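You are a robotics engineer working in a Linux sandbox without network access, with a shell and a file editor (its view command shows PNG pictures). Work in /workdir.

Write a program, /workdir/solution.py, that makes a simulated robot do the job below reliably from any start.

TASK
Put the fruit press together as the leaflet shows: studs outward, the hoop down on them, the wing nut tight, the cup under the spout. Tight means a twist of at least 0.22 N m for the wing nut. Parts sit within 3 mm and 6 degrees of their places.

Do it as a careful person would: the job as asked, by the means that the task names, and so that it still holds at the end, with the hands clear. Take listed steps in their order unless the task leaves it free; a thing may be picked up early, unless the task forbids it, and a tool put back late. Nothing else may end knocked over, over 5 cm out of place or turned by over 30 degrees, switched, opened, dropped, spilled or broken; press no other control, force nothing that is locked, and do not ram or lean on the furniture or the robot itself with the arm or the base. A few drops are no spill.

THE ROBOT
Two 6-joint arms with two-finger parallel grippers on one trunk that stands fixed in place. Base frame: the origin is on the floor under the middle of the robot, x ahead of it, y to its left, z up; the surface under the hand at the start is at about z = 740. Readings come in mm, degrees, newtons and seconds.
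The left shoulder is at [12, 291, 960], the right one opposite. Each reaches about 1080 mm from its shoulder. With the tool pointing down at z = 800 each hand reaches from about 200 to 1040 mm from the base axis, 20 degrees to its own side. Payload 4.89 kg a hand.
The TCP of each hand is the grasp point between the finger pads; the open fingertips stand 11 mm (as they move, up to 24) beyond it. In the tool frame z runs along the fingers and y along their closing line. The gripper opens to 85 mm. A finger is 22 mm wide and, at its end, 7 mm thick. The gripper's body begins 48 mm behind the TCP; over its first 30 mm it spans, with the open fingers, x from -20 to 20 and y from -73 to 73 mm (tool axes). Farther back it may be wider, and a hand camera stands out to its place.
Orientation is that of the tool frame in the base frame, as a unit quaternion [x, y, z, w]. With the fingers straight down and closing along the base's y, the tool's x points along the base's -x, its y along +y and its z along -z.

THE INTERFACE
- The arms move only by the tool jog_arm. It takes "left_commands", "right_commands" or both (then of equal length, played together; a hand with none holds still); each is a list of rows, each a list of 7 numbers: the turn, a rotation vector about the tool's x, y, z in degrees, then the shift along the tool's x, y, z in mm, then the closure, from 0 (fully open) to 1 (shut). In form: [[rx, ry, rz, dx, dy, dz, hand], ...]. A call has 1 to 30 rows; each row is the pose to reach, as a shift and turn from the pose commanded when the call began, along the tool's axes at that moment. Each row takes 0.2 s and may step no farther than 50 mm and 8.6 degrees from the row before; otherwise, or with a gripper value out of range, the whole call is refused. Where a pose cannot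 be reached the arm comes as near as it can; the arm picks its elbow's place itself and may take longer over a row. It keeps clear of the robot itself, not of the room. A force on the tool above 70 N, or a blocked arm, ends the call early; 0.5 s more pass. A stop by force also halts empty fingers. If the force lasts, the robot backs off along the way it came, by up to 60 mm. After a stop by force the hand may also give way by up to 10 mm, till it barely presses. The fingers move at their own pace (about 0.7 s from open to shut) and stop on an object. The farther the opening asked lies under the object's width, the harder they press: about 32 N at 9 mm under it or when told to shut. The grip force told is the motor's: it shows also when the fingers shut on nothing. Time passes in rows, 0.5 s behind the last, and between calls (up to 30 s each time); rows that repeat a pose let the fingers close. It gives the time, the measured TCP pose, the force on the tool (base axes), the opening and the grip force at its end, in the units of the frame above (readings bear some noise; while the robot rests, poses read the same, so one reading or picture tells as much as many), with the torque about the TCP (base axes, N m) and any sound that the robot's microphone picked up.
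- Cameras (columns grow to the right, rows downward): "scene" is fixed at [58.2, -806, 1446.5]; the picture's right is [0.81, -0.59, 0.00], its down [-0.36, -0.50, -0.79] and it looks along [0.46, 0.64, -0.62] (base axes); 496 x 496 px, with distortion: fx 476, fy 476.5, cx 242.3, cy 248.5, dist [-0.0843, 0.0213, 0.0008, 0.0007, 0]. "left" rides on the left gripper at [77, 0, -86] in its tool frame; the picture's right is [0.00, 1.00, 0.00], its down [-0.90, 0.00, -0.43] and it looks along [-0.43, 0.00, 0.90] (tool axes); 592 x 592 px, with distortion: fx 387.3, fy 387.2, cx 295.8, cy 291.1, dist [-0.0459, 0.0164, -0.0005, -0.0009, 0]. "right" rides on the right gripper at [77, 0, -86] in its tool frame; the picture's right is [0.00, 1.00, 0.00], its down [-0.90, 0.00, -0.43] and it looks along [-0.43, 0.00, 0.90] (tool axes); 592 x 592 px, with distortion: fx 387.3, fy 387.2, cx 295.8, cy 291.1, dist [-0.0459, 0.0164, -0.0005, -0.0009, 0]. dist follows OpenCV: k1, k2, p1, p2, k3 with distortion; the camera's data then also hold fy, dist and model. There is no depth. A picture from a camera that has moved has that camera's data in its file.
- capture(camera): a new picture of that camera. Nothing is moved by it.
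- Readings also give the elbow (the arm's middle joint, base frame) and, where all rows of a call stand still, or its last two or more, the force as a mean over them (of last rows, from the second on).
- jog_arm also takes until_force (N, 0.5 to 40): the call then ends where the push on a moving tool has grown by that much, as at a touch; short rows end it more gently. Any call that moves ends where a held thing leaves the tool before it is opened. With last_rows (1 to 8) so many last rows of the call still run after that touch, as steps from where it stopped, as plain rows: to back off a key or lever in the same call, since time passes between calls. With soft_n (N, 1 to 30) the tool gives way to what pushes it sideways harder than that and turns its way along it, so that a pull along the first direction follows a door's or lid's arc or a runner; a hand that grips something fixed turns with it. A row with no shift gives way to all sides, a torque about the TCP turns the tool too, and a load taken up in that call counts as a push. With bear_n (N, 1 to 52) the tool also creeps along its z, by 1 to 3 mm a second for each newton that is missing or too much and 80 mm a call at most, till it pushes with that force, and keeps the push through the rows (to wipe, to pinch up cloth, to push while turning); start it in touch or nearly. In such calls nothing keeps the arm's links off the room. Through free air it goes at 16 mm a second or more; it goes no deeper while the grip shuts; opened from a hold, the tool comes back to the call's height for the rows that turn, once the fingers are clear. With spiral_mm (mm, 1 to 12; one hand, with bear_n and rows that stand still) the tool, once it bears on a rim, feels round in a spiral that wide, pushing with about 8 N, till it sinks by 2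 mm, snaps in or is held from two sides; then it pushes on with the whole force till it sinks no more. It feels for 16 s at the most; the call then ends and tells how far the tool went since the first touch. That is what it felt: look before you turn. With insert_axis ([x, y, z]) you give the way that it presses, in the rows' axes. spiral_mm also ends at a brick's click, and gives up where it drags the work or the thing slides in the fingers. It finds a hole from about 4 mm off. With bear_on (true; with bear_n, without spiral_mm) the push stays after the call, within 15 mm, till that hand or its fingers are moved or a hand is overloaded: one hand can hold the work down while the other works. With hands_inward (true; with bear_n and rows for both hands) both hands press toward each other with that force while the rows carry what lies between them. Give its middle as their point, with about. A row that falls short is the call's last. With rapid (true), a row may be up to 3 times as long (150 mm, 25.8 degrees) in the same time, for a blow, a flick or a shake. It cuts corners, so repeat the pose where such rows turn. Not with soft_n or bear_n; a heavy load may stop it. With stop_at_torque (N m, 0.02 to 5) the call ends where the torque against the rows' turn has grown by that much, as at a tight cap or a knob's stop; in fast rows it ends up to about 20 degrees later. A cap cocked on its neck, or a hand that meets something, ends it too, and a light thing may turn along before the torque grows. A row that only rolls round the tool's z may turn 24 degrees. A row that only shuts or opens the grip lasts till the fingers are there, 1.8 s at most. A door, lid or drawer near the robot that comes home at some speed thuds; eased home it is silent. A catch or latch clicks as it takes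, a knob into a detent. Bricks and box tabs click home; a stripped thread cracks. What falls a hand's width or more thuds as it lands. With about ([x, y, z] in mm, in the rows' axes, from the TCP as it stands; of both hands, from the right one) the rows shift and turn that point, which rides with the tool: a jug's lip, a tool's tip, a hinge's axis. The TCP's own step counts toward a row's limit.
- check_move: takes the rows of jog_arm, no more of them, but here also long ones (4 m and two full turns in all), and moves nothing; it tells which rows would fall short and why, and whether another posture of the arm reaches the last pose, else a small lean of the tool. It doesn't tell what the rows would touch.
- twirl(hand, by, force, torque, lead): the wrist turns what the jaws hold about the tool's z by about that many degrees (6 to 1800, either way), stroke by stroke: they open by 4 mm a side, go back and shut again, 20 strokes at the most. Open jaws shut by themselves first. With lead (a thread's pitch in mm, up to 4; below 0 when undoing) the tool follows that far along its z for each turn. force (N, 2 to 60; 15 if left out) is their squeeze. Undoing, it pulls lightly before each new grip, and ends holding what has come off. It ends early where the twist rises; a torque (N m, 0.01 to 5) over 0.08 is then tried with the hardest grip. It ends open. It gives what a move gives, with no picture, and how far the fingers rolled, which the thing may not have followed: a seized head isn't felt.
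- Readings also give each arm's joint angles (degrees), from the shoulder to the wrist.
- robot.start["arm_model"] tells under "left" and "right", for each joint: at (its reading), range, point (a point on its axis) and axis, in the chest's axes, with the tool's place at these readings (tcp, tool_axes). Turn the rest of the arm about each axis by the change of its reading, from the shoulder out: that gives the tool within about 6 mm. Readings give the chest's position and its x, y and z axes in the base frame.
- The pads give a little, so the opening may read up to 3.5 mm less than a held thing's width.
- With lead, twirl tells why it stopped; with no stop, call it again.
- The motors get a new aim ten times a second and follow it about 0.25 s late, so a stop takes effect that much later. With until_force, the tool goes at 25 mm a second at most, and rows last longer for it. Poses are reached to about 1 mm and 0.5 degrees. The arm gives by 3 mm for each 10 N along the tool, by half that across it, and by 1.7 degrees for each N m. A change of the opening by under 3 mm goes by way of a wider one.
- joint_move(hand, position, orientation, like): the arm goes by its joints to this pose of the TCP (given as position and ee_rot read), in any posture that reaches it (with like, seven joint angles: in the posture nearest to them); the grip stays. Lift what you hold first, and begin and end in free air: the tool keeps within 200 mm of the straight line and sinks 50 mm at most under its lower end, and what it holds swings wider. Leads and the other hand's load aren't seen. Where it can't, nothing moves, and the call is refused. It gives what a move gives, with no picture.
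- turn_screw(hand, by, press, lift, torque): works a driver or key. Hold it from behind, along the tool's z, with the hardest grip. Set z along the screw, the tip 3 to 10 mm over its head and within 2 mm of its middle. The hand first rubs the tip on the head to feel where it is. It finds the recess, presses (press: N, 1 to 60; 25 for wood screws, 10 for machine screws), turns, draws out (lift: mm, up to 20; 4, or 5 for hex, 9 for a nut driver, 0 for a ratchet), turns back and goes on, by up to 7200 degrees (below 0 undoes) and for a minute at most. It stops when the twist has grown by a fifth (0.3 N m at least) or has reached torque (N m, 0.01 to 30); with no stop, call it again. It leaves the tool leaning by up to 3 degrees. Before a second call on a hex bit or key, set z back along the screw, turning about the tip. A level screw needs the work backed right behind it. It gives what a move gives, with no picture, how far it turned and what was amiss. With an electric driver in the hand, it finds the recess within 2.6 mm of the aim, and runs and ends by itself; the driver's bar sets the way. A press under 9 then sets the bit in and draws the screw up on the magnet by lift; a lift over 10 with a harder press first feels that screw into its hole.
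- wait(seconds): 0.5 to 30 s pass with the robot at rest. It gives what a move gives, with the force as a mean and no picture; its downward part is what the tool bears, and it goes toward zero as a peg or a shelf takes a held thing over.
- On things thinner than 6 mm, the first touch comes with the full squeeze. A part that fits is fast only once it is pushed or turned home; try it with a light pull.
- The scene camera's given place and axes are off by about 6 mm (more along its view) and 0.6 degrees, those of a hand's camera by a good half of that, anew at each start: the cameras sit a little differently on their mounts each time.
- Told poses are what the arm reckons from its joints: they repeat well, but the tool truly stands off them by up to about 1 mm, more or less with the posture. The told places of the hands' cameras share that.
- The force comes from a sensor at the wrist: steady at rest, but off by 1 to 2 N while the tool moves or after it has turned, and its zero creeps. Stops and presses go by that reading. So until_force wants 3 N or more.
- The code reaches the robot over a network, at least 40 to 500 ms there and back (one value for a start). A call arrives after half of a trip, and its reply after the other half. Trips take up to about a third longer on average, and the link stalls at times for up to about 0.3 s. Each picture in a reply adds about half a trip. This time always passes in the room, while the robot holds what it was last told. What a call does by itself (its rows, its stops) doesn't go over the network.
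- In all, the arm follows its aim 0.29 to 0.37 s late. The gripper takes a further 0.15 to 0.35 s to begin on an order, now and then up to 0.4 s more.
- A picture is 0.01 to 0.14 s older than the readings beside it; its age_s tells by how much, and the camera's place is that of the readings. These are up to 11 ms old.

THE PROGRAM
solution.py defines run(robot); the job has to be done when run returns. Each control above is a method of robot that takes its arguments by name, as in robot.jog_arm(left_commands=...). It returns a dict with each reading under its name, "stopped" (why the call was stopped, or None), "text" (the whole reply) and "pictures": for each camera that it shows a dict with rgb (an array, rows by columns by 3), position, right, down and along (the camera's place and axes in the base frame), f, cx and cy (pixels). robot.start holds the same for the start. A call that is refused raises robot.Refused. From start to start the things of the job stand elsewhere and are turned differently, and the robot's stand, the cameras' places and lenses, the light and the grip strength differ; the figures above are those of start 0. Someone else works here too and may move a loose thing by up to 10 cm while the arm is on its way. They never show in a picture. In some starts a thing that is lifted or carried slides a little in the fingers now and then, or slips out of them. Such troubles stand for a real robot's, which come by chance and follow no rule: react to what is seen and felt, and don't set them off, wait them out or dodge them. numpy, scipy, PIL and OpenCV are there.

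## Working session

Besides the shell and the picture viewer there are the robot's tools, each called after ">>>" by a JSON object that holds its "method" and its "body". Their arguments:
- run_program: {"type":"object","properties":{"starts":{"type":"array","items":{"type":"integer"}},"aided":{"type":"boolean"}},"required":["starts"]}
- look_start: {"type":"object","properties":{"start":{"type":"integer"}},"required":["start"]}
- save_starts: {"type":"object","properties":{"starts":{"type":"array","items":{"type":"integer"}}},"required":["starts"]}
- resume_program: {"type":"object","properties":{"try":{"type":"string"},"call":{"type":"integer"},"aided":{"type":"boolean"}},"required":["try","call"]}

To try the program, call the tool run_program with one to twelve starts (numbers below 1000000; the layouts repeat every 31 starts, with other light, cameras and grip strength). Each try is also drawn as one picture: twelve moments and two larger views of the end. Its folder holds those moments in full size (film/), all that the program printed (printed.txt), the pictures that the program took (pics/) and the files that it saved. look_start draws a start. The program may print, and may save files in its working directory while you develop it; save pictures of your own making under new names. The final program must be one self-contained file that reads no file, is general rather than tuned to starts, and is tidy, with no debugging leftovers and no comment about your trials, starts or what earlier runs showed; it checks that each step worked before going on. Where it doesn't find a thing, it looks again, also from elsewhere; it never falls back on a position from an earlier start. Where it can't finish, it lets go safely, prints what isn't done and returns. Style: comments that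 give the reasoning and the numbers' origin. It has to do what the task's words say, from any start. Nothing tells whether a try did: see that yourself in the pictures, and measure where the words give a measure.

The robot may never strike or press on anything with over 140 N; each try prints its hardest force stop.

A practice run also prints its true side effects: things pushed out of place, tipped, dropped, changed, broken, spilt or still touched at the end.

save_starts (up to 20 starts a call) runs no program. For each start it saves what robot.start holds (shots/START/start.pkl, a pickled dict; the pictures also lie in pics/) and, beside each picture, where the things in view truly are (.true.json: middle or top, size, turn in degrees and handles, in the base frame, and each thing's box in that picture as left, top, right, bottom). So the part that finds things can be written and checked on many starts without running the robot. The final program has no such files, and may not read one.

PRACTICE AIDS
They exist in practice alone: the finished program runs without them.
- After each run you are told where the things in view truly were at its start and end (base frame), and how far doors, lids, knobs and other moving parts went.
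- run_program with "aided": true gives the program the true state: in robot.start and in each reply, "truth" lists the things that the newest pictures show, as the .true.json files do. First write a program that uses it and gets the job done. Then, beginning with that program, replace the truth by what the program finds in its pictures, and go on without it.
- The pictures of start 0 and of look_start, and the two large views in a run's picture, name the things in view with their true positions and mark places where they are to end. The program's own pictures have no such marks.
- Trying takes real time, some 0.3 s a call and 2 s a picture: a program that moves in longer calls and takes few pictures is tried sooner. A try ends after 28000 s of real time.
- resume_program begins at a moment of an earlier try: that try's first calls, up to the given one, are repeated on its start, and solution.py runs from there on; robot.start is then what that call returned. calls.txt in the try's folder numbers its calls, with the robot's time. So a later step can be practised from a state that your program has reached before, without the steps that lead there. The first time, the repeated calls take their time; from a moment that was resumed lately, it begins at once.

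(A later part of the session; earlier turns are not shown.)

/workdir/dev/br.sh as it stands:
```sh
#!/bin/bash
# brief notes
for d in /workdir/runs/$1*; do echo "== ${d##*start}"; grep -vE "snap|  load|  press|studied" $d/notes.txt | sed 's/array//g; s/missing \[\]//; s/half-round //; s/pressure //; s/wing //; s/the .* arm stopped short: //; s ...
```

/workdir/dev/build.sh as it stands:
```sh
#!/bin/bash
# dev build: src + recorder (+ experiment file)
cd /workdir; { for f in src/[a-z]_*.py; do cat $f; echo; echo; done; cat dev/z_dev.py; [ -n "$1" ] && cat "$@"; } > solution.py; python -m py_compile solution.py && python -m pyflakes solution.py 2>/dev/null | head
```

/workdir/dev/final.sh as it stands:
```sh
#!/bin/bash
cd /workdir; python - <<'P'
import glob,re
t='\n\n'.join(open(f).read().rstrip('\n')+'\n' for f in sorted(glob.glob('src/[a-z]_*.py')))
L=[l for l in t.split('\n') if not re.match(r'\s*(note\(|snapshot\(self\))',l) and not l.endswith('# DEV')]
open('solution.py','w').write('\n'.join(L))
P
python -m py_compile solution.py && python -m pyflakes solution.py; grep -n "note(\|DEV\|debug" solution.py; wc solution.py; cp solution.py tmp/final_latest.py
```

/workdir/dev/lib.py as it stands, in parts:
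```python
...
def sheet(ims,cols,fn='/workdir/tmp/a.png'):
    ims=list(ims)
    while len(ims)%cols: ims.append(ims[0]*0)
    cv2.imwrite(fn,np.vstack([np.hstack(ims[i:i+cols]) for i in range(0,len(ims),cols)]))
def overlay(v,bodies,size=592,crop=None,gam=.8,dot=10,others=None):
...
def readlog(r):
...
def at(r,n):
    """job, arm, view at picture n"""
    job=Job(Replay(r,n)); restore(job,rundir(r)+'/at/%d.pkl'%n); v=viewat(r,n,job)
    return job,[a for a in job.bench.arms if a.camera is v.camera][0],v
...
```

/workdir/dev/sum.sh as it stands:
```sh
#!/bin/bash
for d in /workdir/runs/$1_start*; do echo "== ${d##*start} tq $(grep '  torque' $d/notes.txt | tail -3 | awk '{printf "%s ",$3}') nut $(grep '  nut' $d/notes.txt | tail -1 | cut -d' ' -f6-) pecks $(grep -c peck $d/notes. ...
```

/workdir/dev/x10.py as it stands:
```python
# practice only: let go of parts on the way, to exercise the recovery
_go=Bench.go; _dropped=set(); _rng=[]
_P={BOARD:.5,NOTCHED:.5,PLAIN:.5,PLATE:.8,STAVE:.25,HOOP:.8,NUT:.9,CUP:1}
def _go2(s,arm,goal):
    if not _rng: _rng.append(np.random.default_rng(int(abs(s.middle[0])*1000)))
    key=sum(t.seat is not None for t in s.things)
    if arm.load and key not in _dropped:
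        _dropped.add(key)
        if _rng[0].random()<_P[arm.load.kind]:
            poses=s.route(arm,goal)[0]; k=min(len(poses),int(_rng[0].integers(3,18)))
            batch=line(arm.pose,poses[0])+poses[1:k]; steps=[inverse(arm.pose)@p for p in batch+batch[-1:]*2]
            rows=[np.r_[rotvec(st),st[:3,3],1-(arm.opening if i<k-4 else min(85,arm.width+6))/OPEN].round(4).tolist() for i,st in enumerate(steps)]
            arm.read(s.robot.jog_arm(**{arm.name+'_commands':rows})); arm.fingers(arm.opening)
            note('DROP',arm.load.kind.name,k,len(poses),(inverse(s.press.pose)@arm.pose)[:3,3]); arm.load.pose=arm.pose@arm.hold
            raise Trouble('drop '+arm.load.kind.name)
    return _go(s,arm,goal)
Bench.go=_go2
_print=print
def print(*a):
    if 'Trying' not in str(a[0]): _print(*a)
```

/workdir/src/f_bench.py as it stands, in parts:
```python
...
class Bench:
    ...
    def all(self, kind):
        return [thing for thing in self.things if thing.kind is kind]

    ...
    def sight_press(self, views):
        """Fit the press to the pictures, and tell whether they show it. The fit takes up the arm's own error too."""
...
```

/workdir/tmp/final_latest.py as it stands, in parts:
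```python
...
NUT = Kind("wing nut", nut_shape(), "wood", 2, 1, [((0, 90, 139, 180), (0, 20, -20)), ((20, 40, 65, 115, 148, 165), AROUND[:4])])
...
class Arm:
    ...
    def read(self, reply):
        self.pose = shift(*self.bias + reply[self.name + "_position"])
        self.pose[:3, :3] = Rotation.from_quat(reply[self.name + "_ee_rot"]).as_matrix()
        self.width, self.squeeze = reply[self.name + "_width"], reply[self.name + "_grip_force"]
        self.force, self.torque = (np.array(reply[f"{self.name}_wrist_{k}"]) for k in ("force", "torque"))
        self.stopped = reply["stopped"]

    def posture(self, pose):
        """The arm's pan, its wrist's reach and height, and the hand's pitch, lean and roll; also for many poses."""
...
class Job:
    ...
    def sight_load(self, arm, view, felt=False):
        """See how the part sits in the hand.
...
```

```bash
cd /workdir && cat dev/n.sh; dev/n.sh 037_start229 222 325 | cut -c1-2600; echo; dev/n.sh 037_start241 185 290| cut -c1-2600; echo; grep -E "  nut|torque|stroke" runs/037_start236/notes.txt | tail -10 | cut -c1-120;  grep -E "  nut|torque|stroke" runs/037_start241/notes.txt | tail -7 | cut -c1-120
```

```text
#!/bin/bash
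# n.sh run from to
awk -v a=$2 -v b=$3 '$1>=a && $1<=b' /workdir/runs/$1/notes.txt | grep -vE "snap t|~|  other" | sed 's/array//g; s/; the commanded pose.*//' | cut -c1-190
225   press [0.4 -0.7 -0.8 0 -0.2 -0.7] 0.59
225   load [-1.1 0.2 -0.6 -0.4 0.5 0] 0.82 0.82 
228   peck 0.00 0.00 [0.5 0.7 17.3] True
232   peck -0.01 1.00 [0.7 -0.2 18.3] True
236   peck 0.01 -1.00 [0.6 0.2 17.6] True
240   press [-0.3 0.1 -0.1 0 0 0] 0.50
240   load [-0.2 0.4 -0.1 0 0.1 0] 0.80 0.80 
243   peck 0.00 0.00 [0 0.7 17.2] True
247   peck -1.00 -0.00 [-0.4 0.9 17.5] True
251   peck 1.00 0.00 [0.1 -0.3 18.5] True
255   peck -0.00 2.00 [-0.2 0 18.3] True
259   peck 0.00 -2.00 [0.6 -0.1 7.7] True
263   press [0.2 0.1 0.1 0 0 0] 0.51
263   load [0.2 0 0 0.1 0 0] 0.83 0.83 
266   peck 0.00 0.00 [0 -0.2 18.1] True
270   peck -0.02 3.00 [0.1 0.2 18.5] True
274   peck 0.02 -3.00 [0 -0.3 18.4] True
278   peck -1.01 0.99 [-0.5 0.9 18.3] True
282   peck 1.01 -0.99 [-0.2 -0.3 18.6] True
286   peck 0.99 1.01 [0 0.1 18.4] True
290   peck -0.99 -1.01 [-0.5 0.4 16.5] True
294   peck -0.03 4.00 [0.1 0 18.3] True
298   peck 0.03 -4.00 [0 0 18.3] True
301 TROUBLE the stave does not go in
317 pick left stave 9.80 tilt 15 [0.5 0.2] 0.71 4.38
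321   width 10.10 9.80
325   press [-0.2 0.5 0.9 0.1 0.1 0.9] 0.74
325   load [-0.6 0.5 0.1 -0.2 -0.1 0.1] 0.83 0.83 

186   width 10.10 9.80
191   press [0.4 0.4 0.5 0.1 0 0.1] 0.71
191   load [-0.7 -0.1 0.3 -0.2 1.5 0] 0.68 0.68 
194   peck 0.00 0.00 [0.2 -0.5 16.8] True
198   peck 1.00 -0.00 [-0.1 0.1 16.9] True
202   peck -1.00 0.00 [-0.3 0 16.7] True
206   press [0 0.1 0.1 0 0 0] 0.71
206   load [-0.1 0.2 0 0 0.8 0] 0.68 0.68 
209   peck 0.00 0.00 [-0.6 0.3 16.5] True
213   peck 0.00 1.00 [-0.6 -0.2 16.5] True
217   peck -0.00 -1.00 [-0.1 0.5 16.6] True
221   peck 2.00 -0.00 [0 0.4 16.9] True
225   peck -2.00 0.00 [0.4 0.1 16.4] True
229   press [0.1 -0.1 -0.3 0 0 0] 0.72
229   load [-0.5 0 0.1 0 0.6 0] 0.66 0.66 
232   peck 0.00 0.00 [-0.1 0.4 17] True
236   peck 3.00 0.02 [-0.4 0.2 17.1] True
240   peck -3.00 -0.02 [0.1 0.1 16.7] True
244   peck 0.99 1.01 [0.1 -0.3 18.3] True
248   peck -0.99 -1.01 [0.2 0.2 16.8] True
252   peck 1.01 -0.99 [0.1 -0.4 17] True
256   peck -1.01 0.99 [0.1 0.3 18.1] True
260   peck 4.00 0.03 [-0.4 0.3 17.1] True
264   peck -4.00 -0.03 [-0.1 0 16.6] True
267 TROUBLE the stave does not go in
290 studied [630.2 655.4 756.4] [10 -0.1 0] 0.74 5.92

715   nut 0.97 [-0.3 0.3 1.4] 0.72
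767   stroke 33 None 0.25 [4.9 -5.7 -1.8] -30.65
768   torque 0.06
772   nut 0.60 [-0.3 -0.2 0.8] 0.73
824   stroke 39 None -0.05 [2.3 -2.7 -0.9] 14.90
825   torque -0.18
829   nut 0.19 [-0.1 -0.2 0.5] 0.72
861   stroke 25 None 0.43 [0.6 -1.4 0.2] -3.78
862   torque 0.31
866   nut 0.58 [-0.1 -0.2 0.5] 0.66
610   nut 1.89 [-0.1 0.1 1.3] 0.56
619   stroke 25 None 0.01 [-2 -2 -1] -165.04
620   torque 0.04
624   nut 0.70 [-0.2 0.1 0.3] 0.57
652   stroke 42 None 0.37 [-1 0.5 -1.2] 106.49
653   torque 0.39
657   nut 0.00 [0.2 0 1.5] 0.67
```

```bash
cd /workdir && awk '$1>715 && /~tq/ {printf "%s:%s ", $1,$3}' runs/037_start236/notes.txt; echo; cat > tmp/q.py <<'E'
exec(open('dev/lib.py').read())
r='037_start236'; L=readlog(r)
for n in list(range(719,723))+list(range(767,780))+list(range(823,838))+list(range(860,866)):
    p=L[n][2]
    if 'left_wrist_force' in p: print(n,p['left_wrist_force'],p['left_wrist_torque'],p['left_width'],p['left_joint angles'][-1],(p['stopped'] or '')[:40])
ims=[]
for r,n in (('037_start236',829),('037_start236',866),('037_start241',657)):
    job,arm,v=at(r,n); nut=job.bench.all(NUT)[0]; ims.append(overlay(v,[],450,crop=(*nut.centre,50)))
for r,n in (('037_start229',240),('037_start229',263),('037_start241',229)):
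    job,arm,v=at(r,n); job.bench.sight_press([v]); job.sight_load(arm,v,True); ims.append(overlay(v,[job.bench.press,arm.load],450,crop=(*arm.load.centre,75),others=job.bench.things)); print(arm.name,arm.posture(arm.pose),arm.width)
sheet(ims,3)
E
python tmp/q.py
```

```text
723:0.12 724:0.11 725:0.12 726:0.08 727:0.11 728:0.10 729:0.07 730:0.06 731:0.15 732:0.15 733:0.13 734:0.14 735:0.11 736:0.13 737:0.10 738:0.14 739:0.14 740:0.11 741:0.10 742:0.14 743:0.14 744:0.15 745:0.17 746:0.14 747:0.16 748:0.12 749:0.16 750:0.19 751:0.15 752:0.18 753:0.17 754:0.20 755:0.13 756:0.17 757:0.15 758:0.21 759:0.14 760:0.14 761:0.23 762:0.22 763:0.22 764:0.21 765:0.20 766:0.21 767:0.25 780:0.04 781:0.06 782:0.06 783:0.07 784:0.04 785:0.07 786:0.09 787:0.07 788:0.11 789:0.08 790:0.10 791:0.10 792:0.09 793:0.11 794:0.14 795:0.14 796:0.16 797:0.15 798:0.14 799:0.13 800:0.16 801:0.14 802:0.20 803:0.20 804:0.20 805:0.17 806:0.21 807:0.12 808:0.23 809:0.28 810:0.25 811:0.22 812:0.27 813:0.25 814:0.24 815:0.16 816:0.17 817:0.12 818:0.16 819:0.11 820:0.12 821:0.08 822:0.09 823:0.02 824:-0.05 836:0.11 837:0.20 838:0.21 839:0.12 840:0.20 841:0.12 842:0.07 843:0.10 844:0.00 845:0.04 846:0.05 847:-0.02 848:0.00 849:-0.03 850:-0.06 851:0.10 852:0.18 853:0.23 854:0.30 855:0.26 856:0.21 857:0.21 858:0.32 859:0.25 860:0.33 861:0.43 
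719 [-1.0, 1.6, 0.6] [-0.1, -0.24, -0.13] 45.2 93.6 
720 [-0.4, 0.3, 0.2] [-0.04, -0.06, 0.01] 45.2 94.2 
721 [-3.5, 0.3, 0.7] [0.01, -0.07, 0.01] 24.8 94.2 
722 [1.2, -0.7, -0.4] [0.12, 0.19, 0.05] 24.8 36.7 stopped in row 16 (left hand): the torqu
767 [4.9, -5.7, -1.8] [0.13, 0.57, 0.26] 24.8 -30.6 
768 [2.7, -3.3, -1.4] [0.26, 0.51, 0.2] 45.2 -30.7 
769 [2.7, -3.2, -1.7] [0.26, 0.51, 0.21] 45.2 -30.7 
770 [2.6, -2.9, -2.3] [0.23, 0.51, 0.23] 45.2 -30.7 
771 [2.7, -3.1, -2.4] [0.26, 0.51, 0.22] 85.2 -30.7 
773 [-0.5, 1.1, 0.3] [-0.13, -0.07, -0.04] 85.2 126.3 
774 [-1.0, 1.1, 0.4] [-0.11, -0.17, -0.08] 85.2 149.6 
775 [-0.9, 1.1, 0.4] [-0.11, -0.16, -0.08] 45.2 149.5 
776 [-0.8, 1.0, 0.7] [-0.11, -0.14, -0.07] 45.2 149.1 
777 [-0.6, 0.2, 0.1] [-0.03, -0.09, 0.01] 45.2 149.6 
778 [-0.6, 0.2, 0.2] [-0.1, -0.04, 0.05] 24.8 149.7 
779 [1.8, -1.4, -0.4] [0.15, 0.06, 0.07] 24.8 82.5 stopped in row 18 (left hand): the torqu
823 [3.0, -3.1, -2.1] [0.22, 0.46, 0.07] 23.6 16.1 
824 [2.3, -2.7, -0.9] [0.29, 0.51, 0.0] 23.6 14.8 
825 [2.4, -2.5, -2.0] [0.21, 0.45, 0.18] 43.6 15.0 
826 [2.4, -2.4, -2.0] [0.2, 0.45, 0.17] 43.6 14.9 
827 [2.7, -2.6, -2.1] [0.21, 0.49, 0.18] 43.6 14.9 
828 [2.7, -2.5, -2.1] [0.23, 0.48, 0.18] 84.8 14.9 
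830 [2.0, -2.3, -2.2] [0.21, 0.36, 0.14] 84.8 35.0 
831 [1.8, -2.0, -2.0] [0.18, 0.35, 0.14] 44.8 34.9 
832 [2.1, -1.8, -1.2] [0.14, 0.37, 0.15] 44.8 35.1 
833 [-0.5, 0.0, 0.1] [0.01, -0.04, 0.0] 44.8 35.1 
834 [1.3, -1.6, 1.1] [-0.04, 0.07, -0.05] 24.8 35.1 
835 [0.5, -0.1, 0.9] [0.1, 0.05, -0.25] 24.8 34.3 stopped in row 2 (left hand): the torque
836 [-0.1, 0.1, 0.9] [0.0, 0.04, 0.06] 24.8 33.6 
837 [0.8, -0.8, -0.4] [0.07, -0.05, 0.15] 24.8 32.0 
860 [0.1, -0.2, 1.0] [-0.1, 0.37, 0.28] 23.2 -2.6 
861 [0.6, -1.4, 0.2] [-0.11, 0.29, 0.38] 23.2 -3.9 
862 [0.8, -1.2, -1.2] [0.1, 0.15, 0.07] 43.6 -4.4 
863 [0.8, -1.1, -1.1] [0.08, 0.17, 0.06] 43.6 -4.4 
864 [1.2, -0.9, -1.4] [0.07, 0.19, 0.07] 43.6 -4.5 
865 [1.0, -1.2, -1.6] [0.09, 0.17, 0.07] 85.2 -4.4 
240   press [-0.3 0.1 -0.1 0 0 0] 0.50
240   load [-0.2 0.4 -0.1 0 0.1 0] 0.80 0.80 
left [  1.89 344.94  79.57 -37.65 -27.8  -32.07] 31.9
263   press [0.2 0.1 0.1 0 0 0] 0.51
263   load [0.3 0 0 0.1 0 0] 0.83 0.83 
left [  1.91 345.48  78.51 -37.8  -28.06 -31.59] 31.9
229   press [0.1 -0.1 -0.3 0 0 0] 0.72
229   load [-0.4 0 0 0 0.6 0] 0.66 0.66 
left [ -3.78 648.83 212.38  -0.4   -2.17 -85.72] 10.1
```

View /workdir/tmp/a.png

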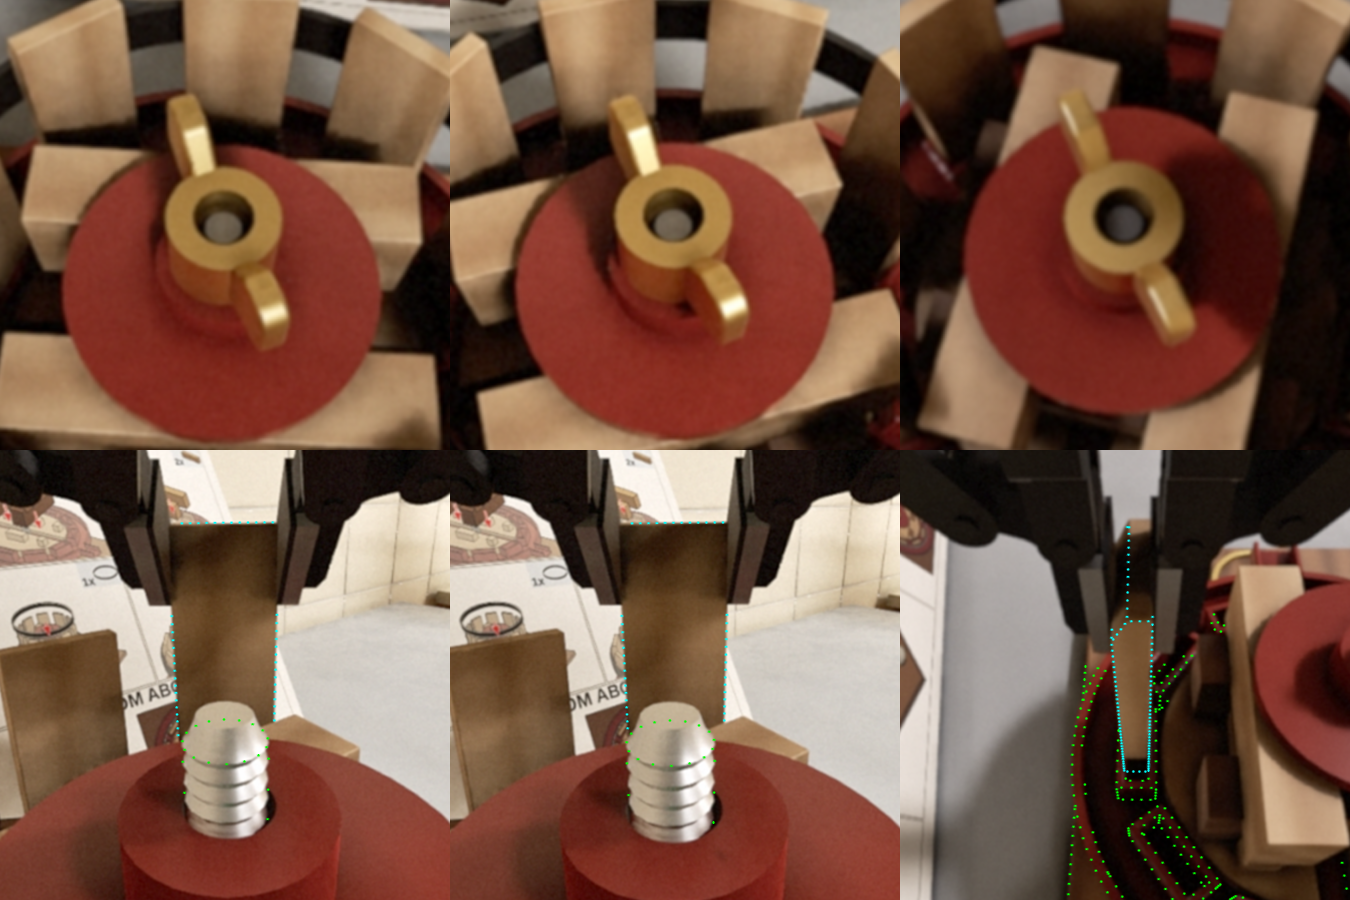

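```bash
cd /workdir && cat > dev/flakes.py <<'E'
import ast,sys,re,builtins,symtable,collections
src=open(sys.argv[1]).read(); t=ast.parse(src); top=symtable.symtable(src,'s','exec'); G={s.get_name() for s in top.get_symbols() if s.is_assigned() or s.is_imported()}|set(dir(builtins))
def walk(tb):
    for s in tb.get_symbols():
        if s.is_global() and s.is_referenced() and s.get_name() not in G: print('undefined',s.get_name(),tb.get_name())
    for c in tb.get_children(): walk(c)
walk(top)
loads=collections.Counter(n.id if isinstance(n,ast.Name) else n.attr for n in ast.walk(t) if isinstance(n,(ast.Name,ast.Attribute)) and isinstance(n.ctx,ast.Load))
for n in ast.walk(t):
    if isinstance(n,(ast.FunctionDef,ast.ClassDef)) and not loads[n.name] and not n.name.startswith('__') and n.name!='run': print('unused def',n.name)
    if isinstance(n,ast.Attribute) and isinstance(n.ctx,ast.Store) and not loads[n.attr]: print('unused attr',n.attr)
    if isinstance(n,ast.Name) and isinstance(n.ctx,ast.Store) and not loads[n.id] and n.id!='_': print('unused',n.id)
    if isinstance(n,ast.FunctionDef):
        l={x.id for x in ast.walk(n) if isinstance(x,ast.Name) and isinstance(x.ctx,ast.Load)}
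        for x in {x.id for x in ast.walk(n) if isinstance(x,ast.Name) and isinstance(x.ctx,ast.Store)}|{a.arg for a in n.args.args}:
            if x not in l and x not in('_','self'): print('unused local',x,'in',n.name)
print('longest line',max(map(len,src.split('\n'))))
E
sed -i 's/python -m pyflakes solution.py/python dev\/flakes.py solution.py/' dev/final.sh; dev/final.sh; dev/build.sh dev/x10.py
```

```text
unused local pitch in joints
unused local goal in check
longest line 147
  2216  14662 115353 solution.py
```

>>> {"method": "run_program", "body": {"starts": [1100,1120,1125,1127,1133,1136,1139,1142], "aided": true}}

```text
start 1100: the program ran to its end; ended at 2255 s after 983 calls; force stops 0; side effects: none; picture: runs/038_start1100/film.png
truly, at the start (base frame, mm): press base middle [745.0, -44.0, 825.0], turned 95.0 degrees; basket stave middle [685.0, 293.0, 789.0], turned 162.0 degrees; basket stave middle [709.0, 243.0, 789.0], turned -150.0 degrees; basket stave middle [507.0, 140.0, 789.0], turned 127.0 degrees; basket stave middle [559.0, 147.0, 789.0], turned 51.0 degrees; basket stave middle [481.0, 414.0, 789.0], turned 54.0 degrees; basket stave middle [770.0, 505.0, 789.0], turned -136.0 degrees; basket stave middle [660.0, 434.0, 789.0], turned -157.0 degrees; basket stave middle [788.0, 156.0, 789.0], turned -174.0 degrees; basket stave middle [583.0, -115.0, 789.0], turned 112.0 degrees; iron hoop middle [853.0, 340.0, 748.0], turned -101.0 degrees; half round board middle [541.0, -224.0, 754.0], turned 101.0 degrees; notched block middle [750.0, -240.0, 757.0], turned -93.0 degrees; plain block middle [779.0, -295.0, 757.0], turned -94.0 degrees; half round board middle [635.0, -308.0, 754.0], turned -89.0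 degrees; notched block middle [803.0, -502.0, 757.0], turned 149.0 degrees
truly, at the end (base frame, mm): press base middle [745.0, -44.0, 825.0], turned 95.0 degrees; basket stave middle [766.0, 2.0, 853.0], turned 167.0 degrees; basket stave middle [715.0, -3.0, 853.0], turned -157.0 degrees; basket stave middle [819.0, -122.0, 853.0], turned 59.0 degrees; basket stave middle [685.0, -135.0, 853.0], turned -48.0 degrees; basket stave middle [831.0, -72.0, 853.0], turned 95.0 degrees; basket stave middle [1065.0, 711.0, 747.0], turned 96.0 degrees; basket stave middle [810.0, -26.0, 853.0], turned 131.0 degrees; basket stave middle [781.0, -157.0, 853.0], turned 23.0 degrees; basket stave middle [729.0, -161.0, 853.0], turned -12.0 degrees; basket stave middle [676.0, -37.0, 853.0], turned -120.0 degrees; iron hoop middle [853.0, 340.0, 748.0], turned -101.0 degrees; half round board middle [708.0, -84.0, 818.0], turned 95.0 degrees; notched block middle [745.0, -52.0, 835.0], turned -85.0 degrees; plain block middle [720.0, -82.0, 861.0], turned -175.0 degrees; half round board middle [786.0, -76.0, 818.0], turned -85.0 degrees
Not done: stave, hoop, wing nut, cup

start 1120: the program ran to its end; ended at 1843 s after 836 calls; force stops 0; side effects: none; picture: runs/038_start1120/film.png
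truly, at the start (base frame, mm): press base middle [789.0, 20.0, 825.0], turned -87.0 degrees; basket stave middle [619.0, 196.0, 789.0], turned 80.0 degrees; basket stave middle [528.0, 390.0, 789.0], turned -57.0 degrees; basket stave middle [561.0, 552.0, 789.0], turned 129.0 degrees; basket stave middle [881.0, 216.0, 789.0], turned -44.0 degrees; basket stave middle [834.0, 504.0, 789.0], turned -158.0 degrees; basket stave middle [629.0, 553.0, 789.0], turned -92.0 degrees; basket stave middle [712.0, 519.0, 789.0], turned -26.0 degrees; basket stave middle [538.0, 257.0, 789.0], turned 17.0 degrees; basket stave middle [781.0, 521.0, 789.0], turned -101.0 degrees; basket stave middle [696.0, 226.0, 789.0], turned 95.0 degrees; iron hoop middle [814.0, 365.0, 748.0], turned -88.0 degrees; half round board middle [566.0, -213.0, 754.0], turned 83.0 degrees; notched block middle [839.0, -202.0, 757.0], turned -65.0 degrees; plain block middle [885.0, -341.0, 757.0], turned 162.0 degrees; half round board middle [696.0, -267.0, 754.0], turned -67.0 degrees
truly, at the end (base frame, mm): press base middle [789.0, 20.0, 825.0], turned -87.0 degrees; basket stave middle [858.0, 11.0, 853.0], turned 57.0 degrees; basket stave middle [766.0, -24.0, 853.0], turned -15.0 degrees; basket stave middle [853.0, 108.0, 853.0], turned 129.0 degrees; basket stave middle [704.0, 52.0, 853.0], turned -87.0 degrees; basket stave middle [810.0, 137.0, 853.0], turned 165.0 degrees; basket stave middle [818.0, -22.0, 853.0], turned 21.0 degrees; basket stave middle [871.0, 61.0, 853.0], turned 93.0 degrees; basket stave middle [718.0, 102.0, 853.0], turned -123.0 degrees; basket stave middle [758.0, 134.0, 853.0], turned -160.0 degrees; basket stave middle [723.0, 5.0, 853.0],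 turned -51.0 degrees; iron hoop middle [787.0, 57.0, 878.0], turned 22.0 degrees; half round board middle [826.0, 58.0, 818.0], turned -87.0 degrees; notched block middle [790.0, 28.0, 835.0], turned -87.0 degrees; plain block middle [760.0, 53.0, 861.0], turned -175.0 degrees; half round board middle [750.0, 53.0, 818.0], turned 94.0 degrees
The press is put together.

start 1125: the program ran to its end; ended at 1596 s after 755 calls; force stops 0; side effects: none; picture: runs/038_start1125/film.png
truly, at the start (base frame, mm): press base middle [580.0, 49.0, 825.0], turned -90.0 degrees; basket stave middle [493.0, 568.0, 789.0], turned 49.0 degrees; basket stave middle [522.0, 256.0, 789.0], turned -103.0 degrees; basket stave middle [547.0, 418.0, 789.0], turned 147.0 degrees; basket stave middle [397.0, 297.0, 799.0], turned -89.0 degrees; basket stave middle [333.0, 265.0, 789.0], turned 70.0 degrees; basket stave middle [426.0, 361.0, 799.0], turned 93.0 degrees; basket stave middle [623.0, 245.0, 789.0], turned -162.0 degrees; basket stave middle [699.0, 251.0, 789.0], turned -74.0 degrees; basket stave middle [335.0, 403.0, 789.0], turned -28.0 degrees; basket stave middle [338.0, 321.0, 789.0], turned 162.0 degrees; iron hoop middle [750.0, 419.0, 748.0], turned -108.0 degrees; half round board middle [375.0, -213.0, 754.0], turned -90.0 degrees; notched block middle [686.0, -214.0, 757.0], turned 174.0 degrees; plain block middle [498.0, -413.0, 757.0], turned 22.0 degrees; half round board middle [463.0, -236.0, 754.0], turned -87.0 degrees
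truly, at the end (base frame, mm): press base middle [580.0, 49.0, 825.0], turned -90.0 degrees; basket stave middle [647.0, 37.0, 853.0], turned 54.0 degrees; basket stave middle [605.0, 164.0, 853.0], turned 162.0 degrees; basket stave middle [663.0, 85.0, 853.0], turned 90.0 degrees; basket stave middle [647.0, 135.0, 853.0], turned 126.0 degrees; basket stave middle [513.0, 36.0, 853.0], turned -54.0 degrees; basket stave middle [497.0, 85.0, 853.0], turned -90.0 degrees; basket stave middle [553.0, 164.0, 853.0], turned -162.0 degrees; basket stave middle [606.0, 6.0, 853.0], turned 18.0 degrees; basket stave middle [554.0, 6.0, 853.0], turned -18.0 degrees; basket stave middle [512.0, 134.0, 853.0], turned -125.0 degrees; iron hoop middle [581.0, 85.0, 878.0], turned -71.0 degrees; half round board middle [542.0, 86.0, 818.0], turned 91.0 degrees; notched block middle [579.0, 113.0, 835.0], turned 89.0 degrees; plain block middle [552.0, 86.0, 861.0], turned -179.0 degrees; half round board middle [617.0, 84.0, 818.0], turned -90.0 degrees
The press is put together.

start 1127: the program ran to its end; ended at 2153 s after 967 calls; force stops 0; side effects: none; picture: runs/038_start1127/film.png
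truly, at the start (base frame, mm): press base middle [604.0, 130.0, 825.0], turned 90.0 degrees; basket stave middle [542.0, 663.0, 789.0], turned -52.0 degrees; basket stave middle [444.0, 630.0, 789.0], turned 37.0 degrees; basket stave middle [592.0, 376.0, 789.0], turned 65.0 degrees; basket stave middle [427.0, 317.0, 789.0], turned -156.0 degrees; basket stave middle [543.0, 476.0, 789.0], turned 113.0 degrees; basket stave middle [488.0, 560.0, 789.0], turned -97.0 degrees; basket stave middle [322.0, 353.0, 789.0], turned 78.0 degrees; basket stave middle [649.0, 327.0, 789.0], turned -19.0 degrees; basket stave middle [496.0, 398.0, 789.0], turned -102.0 degrees; basket stave middle [396.0, 710.0, 789.0], turned -65.0 degrees; iron hoop middle [720.0, 581.0, 748.0], turned 152.0 degrees; half round board middle [361.0, -181.0, 754.0], turned 38.0 degrees; notched block middle [515.0, -84.0, 757.0], turned 86.0 degrees; plain block middle [584.0, -177.0, 757.0], turned 167.0 degrees; half round board middle [494.0, -206.0, 754.0], turned -79.0 degrees
truly, at the end (base frame, mm): press base middle [604.0, 130.0, 825.0], turned 90.0 degrees; basket stave middle [687.0, 94.0, 853.0], turned 90.0 degrees; basket stave middle [672.0, 45.0, 853.0], turned 54.0 degrees; basket stave middle [579.0, 14.0, 853.0], turned -18.0 degrees; basket stave middle [578.0, 173.0, 853.0], turned -162.0 degrees; basket stave middle [630.0, 15.0, 853.0], turned 18.0 degrees; basket stave middle [671.0, 143.0, 853.0], turned 126.0 degrees; basket stave middle [521.0, 94.0, 853.0], turned -90.0 degrees; basket stave middle [537.0, 45.0, 853.0], turned -54.0 degrees; basket stave middle [629.0, 174.0, 853.0], turned 162.0 degrees; basket stave middle [536.0, 143.0, 853.0], turned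 -126.0 degrees; iron hoop middle [605.0, 95.0, 878.0], turned -86.0 degrees; half round board middle [565.0, 94.0, 818.0], turned 91.0 degrees; notched block middle [604.0, 122.0, 835.0], turned 89.0 degrees; plain block middle [633.0, 93.0, 861.0], turned 179.0 degrees; half round board middle [641.0, 93.0, 818.0], turned -90.0 degrees
The press is put together.

start 1133: the program ran to its end; ended at 1863 s after 799 calls; force stops 0; side effects: none; picture: runs/038_start1133/film.png
truly, at the start (base frame, mm): press base middle [610.0, 44.0, 825.0], turned -91.0 degrees; basket stave middle [416.0, 605.0, 789.0], turned -133.0 degrees; basket stave middle [614.0, 266.0, 789.0], turned 64.0 degrees; basket stave middle [328.0, 380.0, 789.0], turned -59.0 degrees; basket stave middle [549.0, 262.0, 789.0], turned -144.0 degrees; basket stave middle [343.0, 237.0, 789.0], turned -146.0 degrees; basket stave middle [486.0, 404.0, 789.0], turned -110.0 degrees; basket stave middle [487.0, 349.0, 789.0], turned -71.0 degrees; basket stave middle [330.0, 303.0, 789.0], turned -40.0 degrees; basket stave middle [716.0, 277.0, 789.0], turned -88.0 degrees; basket stave middle [497.0, 547.0, 789.0], turned 79.0 degrees; iron hoop middle [651.0, 451.0, 748.0], turned 129.0 degrees; half round board middle [351.0, -398.0, 754.0], turned 69.0 degrees; notched block middle [624.0, -460.0, 757.0], turned 131.0 degrees; plain block middle [568.0, -185.0, 757.0], turned -155.0 degrees; half round board middle [459.0, -218.0, 754.0], turned -75.0 degrees
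truly, at the end (base frame, mm): press base middle [610.0, 43.0, 825.0], turned -91.0 degrees; basket stave middle [694.0, 78.0, 853.0], turned 89.0 degrees; basket stave middle [583.0, 1.0, 853.0], turned -19.0 degrees; basket stave middle [542.0, 32.0, 853.0], turned -55.0 degrees; basket stave middle [587.0, 159.0, 853.0], turned -163.0 degrees; basket stave middle [544.0, 130.0, 853.0], turned -127.0 degrees; basket stave middle [679.0, 126.0, 853.0], turned 125.0 degrees; basket stave middle [638.0, 159.0, 853.0], turned 161.0 degrees; basket stave middle [527.0, 81.0, 853.0], turned -92.0 degrees; basket stave middle [635.0, 0.0, 853.0], turned 17.0 degrees; basket stave middle [676.0, 29.0, 853.0], turned 53.0 degrees; iron hoop middle [610.0, 80.0, 878.0], turned -19.0 degrees; half round board middle [572.0, 80.0, 818.0], turned 89.0 degrees; notched block middle [610.0, 108.0, 835.0], turned 90.0 degrees; plain block middle [638.0, 81.0, 861.0], turned -178.0 degrees; half round board middle [650.0, 80.0, 818.0], turned -90.0 degrees
The press is put together.

start 1136: the program ran to its end; ended at 1742 s after 762 calls; force stops 0; side effects: fp stave on the floor; picture: runs/038_start1136/film.png
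truly, at the start (base frame, mm): press base middle [520.0, -6.0, 825.0], turned -90.0 degrees; basket stave middle [374.0, 564.0, 789.0], turned -73.0 degrees; basket stave middle [354.0, 427.0, 799.0], turned -83.0 degrees; basket stave middle [330.0, 524.0, 789.0], turned -121.0 degrees; basket stave middle [294.0, 250.0, 789.0], turned 83.0 degrees; basket stave middle [278.0, 313.0, 789.0], turned 65.0 degrees; basket stave middle [281.0, 379.0, 789.0], turned -34.0 degrees; basket stave middle [620.0, 431.0, 789.0], turned -150.0 degrees; basket stave middle [456.0, 480.0, 789.0], turned 46.0 degrees; basket stave middle [385.0, 265.0, 799.0], turned -90.0 degrees; basket stave middle [318.0, 172.0, 789.0], turned -171.0 degrees; iron hoop middle [525.0, 274.0, 748.0], turned -7.0 degrees; half round board middle [331.0, -324.0, 754.0], turned -98.0 degrees; notched block middle [525.0, -222.0, 757.0], turned -139.0 degrees; plain block middle [553.0, -344.0, 757.0], turned -14.0 degrees; half round board middle [426.0, -313.0, 754.0], turned -93.0 degrees
truly, at the end (base frame, mm): press base middle [520.0, -6.0, 825.0], turned -90.0 degrees; basket stave middle [545.0, 110.0, 853.0], turned 162.0 degrees; basket stave middle [494.0, 110.0, 853.0], turned -162.0 degrees; basket stave middle [452.0, -19.0, 853.0], turned -54.0 degrees; basket stave middle [453.0, 79.0, 853.0], turned -126.0 degrees; iron hoop middle [525.0, 274.0, 748.0], turned -7.0 degrees; notched block middle [520.0, 2.0, 835.0], turned -90.0 degrees; plain block middle [548.0, 29.0, 861.0], turned 1.0 degrees; half round board middle [482.0, 30.0, 818.0], turned 90.0 degrees; plain block middle [492.0, 29.0, 861.0], turned 1.0 degrees; pressure plate middle [519.0, 30.0, 887.0], turned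 -110.0 degrees; juice cup middle [320.0, -182.0, 757.0], turned -127.0 degrees; wing nut middle [311.0, -17.0, 755.0], turned -9.0 degrees; stave holder middle [360.0, 315.0, 753.0], turned -90.0 degrees
Not done: stave, hoop, wing nut, cup

start 1139: the program ran to its end; ended at 1969 s after 935 calls; force stops 0; side effects: none; picture: runs/038_start1139/film.png
truly, at the start (base frame, mm): press base middle [770.0, -56.0, 825.0], turned -90.0 degrees; basket stave middle [731.0, 476.0, 789.0], turned 79.0 degrees; basket stave middle [601.0, 152.0, 799.0], turned -76.0 degrees; basket stave middle [816.0, 143.0, 789.0], turned -95.0 degrees; basket stave middle [715.0, 320.0, 789.0], turned -49.0 degrees; basket stave middle [559.0, -25.0, 789.0], turned -66.0 degrees; basket stave middle [738.0, 215.0, 789.0], turned 47.0 degrees; basket stave middle [528.0, 333.0, 789.0], turned 14.0 degrees; basket stave middle [703.0, 156.0, 789.0], turned -116.0 degrees; basket stave middle [955.0, 51.0, 789.0], turned -173.0 degrees; basket stave middle [647.0, 454.0, 789.0], turned -38.0 degrees; iron hoop middle [973.0, 298.0, 748.0], turned -162.0 degrees; half round board middle [604.0, -319.0, 754.0], turned 3.0 degrees; notched block middle [857.0, -306.0, 757.0], turned -110.0 degrees; plain block middle [853.0, -423.0, 757.0], turned -13.0 degrees; half round board middle [682.0, -511.0, 754.0], turned -66.0 degrees
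truly, at the end (base frame, mm): press base middle [770.0, -56.0, 825.0], turned -90.0 degrees; basket stave middle [838.0, 29.0, 853.0], turned 126.0 degrees; basket stave middle [745.0, -100.0, 853.0], turned -18.0 degrees; basket stave middle [703.0, -69.0, 853.0], turned -54.0 degrees; basket stave middle [795.0, 59.0, 853.0], turned 162.0 degrees; basket stave middle [838.0, -69.0, 853.0], turned 53.0 degrees; basket stave middle [796.0, -99.0, 853.0], turned 17.0 degrees; basket stave middle [702.0, 28.0, 853.0], turned -126.0 degrees; basket stave middle [744.0, 59.0, 853.0], turned -162.0 degrees; basket stave middle [686.0, -21.0, 853.0], turned -90.0 degrees; basket stave middle [854.0, -20.0, 853.0], turned 90.0 degrees; iron hoop middle [770.0, -19.0, 878.0], turned -55.0 degrees; half round board middle [731.0, -20.0, 818.0], turned 90.0 degrees; notched block middle [769.0, 7.0, 835.0], turned -89.0 degrees; plain block middle [798.0, -20.0, 861.0], turned -177.0 degrees; half round board middle [810.0, -19.0, 818.0], turned -89.0 degrees
The press is put together.

start 1142: the program ran to its end; ended at 491 s after 220 calls; force stops 0; side effects: none; picture: runs/038_start1142/film.png
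truly, at the start (base frame, mm): press base middle [470.0, 44.0, 825.0], turned -90.0 degrees; basket stave middle [264.0, 513.0, 789.0], turned 19.0 degrees; basket stave middle [456.0, 528.0, 789.0], turned 2.0 degrees; basket stave middle [316.0, 531.0, 789.0], turned 55.0 degrees; basket stave middle [374.0, 292.0, 789.0], turned 93.0 degrees; basket stave middle [443.0, 230.0, 789.0], turned 9.0 degrees; basket stave middle [498.0, 492.0, 789.0], turned 169.0 degrees; basket stave middle [405.0, 566.0, 789.0], turned -13.0 degrees; basket stave middle [526.0, 238.0, 789.0], turned 175.0 degrees; basket stave middle [247.0, 211.0, 789.0], turned -1.0 degrees; basket stave middle [315.0, 166.0, 752.0], turned 5.0 degrees; iron hoop middle [495.0, 365.0, 748.0], turned -90.0 degrees; half round board middle [319.0, -157.0, 754.0], turned 179.0 degrees; notched block middle [471.0, -174.0, 757.0], turned 76.0 degrees; plain block middle [600.0, -224.0, 757.0], turned -80.0 degrees; half round board middle [409.0, -400.0, 754.0], turned 162.0 degrees
truly, at the end (base frame, mm): press base middle [470.0, 44.0, 825.0], turned -90.0 degrees; basket stave middle [264.0, 513.0, 789.0], turned 19.0 degrees; basket stave middle [456.0, 528.0, 789.0], turned 2.0 degrees; basket stave middle [316.0, 531.0, 789.0], turned 55.0 degrees; basket stave middle [374.0, 292.0, 789.0], turned 93.0 degrees; basket stave middle [443.0, 230.0, 789.0], turned 9.0 degrees; basket stave middle [498.0, 492.0, 789.0], turned 169.0 degrees; basket stave middle [405.0, 566.0, 789.0], turned -13.0 degrees; basket stave middle [526.0, 238.0, 789.0], turned 175.0 degrees; basket stave middle [247.0, 211.0, 789.0], turned -1.0 degrees; basket stave middle [315.0, 166.0, 752.0], turned 5.0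 degrees; iron hoop middle [495.0, 365.0, 748.0], turned -90.0 degrees; half round board middle [432.0, 80.0, 818.0], turned 91.0 degrees; notched block middle [326.0, -449.0, 794.0], turned 150.0 degrees; plain block middle [600.0, -224.0, 757.0], turned -80.0 degrees; half round board middle [508.0, 80.0, 818.0], turned -90.0 degrees
Not done: notched block, plain block, plain block, pressure plate, stave, stave, stave, stave, stave, stave, stave, stave, stave, stave, hoop, wing nut, cup
```

```bash
cd /workdir && ls && dev/sum.sh 038 2>&1 | tail -60
```

```text
__pycache__
dev
pics
runs
shots
solution.py
src
start0
tmp
== 1100 tq  nut  pecks 19 w  real 2852 cpu 373
71  drop half-round board;105  drop half-round board;111 gone stave [582.9 -119 789] 0.05;212  drop notched block;287  drop pressure plate;322  drop stave;397  drop stave;461  drop stave;563  drop stave;
== 1120 tq 0.04 0.05 0.54  nut [0.1 -0.3 -0.1] 0.75 pecks 20 w  real 2865 cpu 179
97  drop notched block;136  drop notched block;220  drop plain block;284  drop pressure plate;442  drop stave;514  drop stave;577  drop hoop;612  drop wing nut;807  drop cup;
== 1125 tq 0.05 0.15 0.33  nut [0.1 -0.1 0.4] 0.76 pecks 20 w 254:0.50 272:0.60 426:0.80  real 2631 cpu 128
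51  drop half-round board;184  drop pressure plate;190 gone wing nut [406.9 -9.8 754.5] 0.07;257  drop stave;330  drop stave;466  drop hoop;489  the hoop does not sit right;726  drop cup;
== 1127 tq 0.03 0.03 0.46  nut [-0.1 0.2 -0.1] 0.75 pecks 30 w 531:0.20  real 3264 cpu 195
63  the half-round board is not where it was;119  drop notched block;186  drop plain block;230  drop plain block;297  drop pressure plate;508  drop stave;554  drop hoop;568   row 11 (left hand): the held thing left the tool;605  drop wing nut;620   row 13 (left hand): the held thing left the tool;821  drop cup;906  the cup does not sit right;
== 1133 tq 0.03 0.04 0.49  nut [0.1 -0.2 0.4] 0.76 pecks 28 w  real 2988 cpu 168
131  drop plain block;140  the plain block is not where it was;245  drop stave;296  drop stave;403  drop stave;470  drop stave;517  drop stave;550  drop hoop;585  drop wing nut;770  drop cup;
== 1136 tq  nut  pecks 18 w 491:-0.50 512:0.40  real 3144 cpu 938
52  drop half-round board;128  drop notched block;195  drop plain block;236  drop plain block;302  drop pressure plate;359  the pressure plate is not where it was;391  drop stave;532  drop stave;606 no move stave;651 no move stave;688 no move stave;721 no move stave;
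== 1139 tq 0.03 0.04 0.33  nut [-0.2 0.1 0.3] 0.69 pecks 26 w 541:0.20  real 3086 cpu 278
52  drop half-round board;106  drop notched block;147  drop notched block;192   row 10 (right hand): the held thing left the tool;234  drop plain block;288  drop plain block;364  drop pressure plate;433  drop stave;524  drop stave;581  drop stave;624  drop stave;704  drop wing nut;
== 1142 tq  nut  pecks 3 w  real 759 cpu 143
110  drop notched block;149  the right arm stopped short: None;157  the right arm stopped short: None;164  the right arm stopped short: None;172  the right arm stopped short: None;173  the right arm stopped short: None;180  the right arm stopped short: None;188  the right arm stopped short: None;195  the right arm stopped short: None;203  the right arm stopped short: None;211  the right arm stopped short: None;219  the right arm stopped short: None;
```

```bash
cd /workdir && dev/br.sh 038_start1142 80
```

```text
== 1142
42 gather stave 316. 165. 752. -0. -1. 0.2 0.84 ;44 pick right board 29.40 tilt 0 0.1 0.6 0;48 width 29.90 29.40;57 peck 0.00 0.00 0 -0.1 -0.1 True;61 sits 0 -0.5 -0.5 0.1 0 0 0;64 pick right board 29.40 tilt 0 0.6 0.5 0;68 width 29.90 29.40;77 peck 0.00 0.00 0.1 0.1 -0.5 True;81 sits 0.2 -0.2 -0.6 0 0 0.4 0;84 pick right notched block 24 tilt 0 0.4 0.4 0;88 width 23.90 24;96 peck 0.00 0.00 -0.1 0.2 -0.9 True;100 sits 0.1 -0.3 -0.6 0.2 0.1 -0.1 0;103 pick right notched block 24 tilt 0 0.3 0.1 0;107 width 23.90 24;110 DROP notched block 13 17 124.1 65.4 244;110 TROUBLE drop notched block;116 gather notched block 560. -136. 767. -0. 0.2 -1. 0.74 ;126 pick right notched block 24 tilt 35 0.3 0.4 0;130 width 23.90 24;131 aside 333.4 -435.3 794 0 -1 0;149 TROUBLE None;157 TROUBLE None;164 TROUBLE None;172 TROUBLE None;173 TROUBLE None;180 TROUBLE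 None;188 TROUBLE None;195 TROUBLE None;203 TROUBLE None;211 TROUBLE None;219 TROUBLE None;220 END real 759 cpu 143 clock 491;
```

```bash
cd /workdir && d=$(ls -d runs/038_start1142*) && ls $d && dev/n.sh 038_start1142 110 175 | cut -c1-260
```

```text
at
calls.txt
film
film.png
log.pkl
notes.txt
pics
printed.txt
snap100.pkl
snap116.pkl
snap122.pkl
snap140.pkl
snap148.pkl
snap156.pkl
snap163.pkl
snap171.pkl
snap179.pkl
snap187.pkl
snap194.pkl
snap202.pkl
snap210.pkl
snap217.pkl
snap42.pkl
snap61.pkl
snap81.pkl
solution.py
110 DROP notched block 13 17 [124.1 65.4 244]
110 TROUBLE drop notched block
116 gather [('notched block', ([ 560., -136.,  767.]), ([-0. ,  0.2, -1. ]), 0.74)] missing []
122 studied [559.4 -135.9 766.1] [-0.1 1.7 -9.9] 0.72 0.00
126 pick right notched block 24 tilt 35 [0.3 0.4] 0.83 0.00
130   width 23.90 24
131   aside [333.4 -435.3 794] [0 -1 0]
135   load [0.5 -0.4 0 0 -0.1 0] 0.63 0.63 
148 studied [326 -449.3 793.9] [0 -10 0] 0.75 0.00
149 TROUBLE the right arm stopped short: None
157 TROUBLE the right arm stopped short: None
164 TROUBLE the right arm stopped short: None
172 TROUBLE the right arm stopped short: None
173 TROUBLE the right arm stopped short: None
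```

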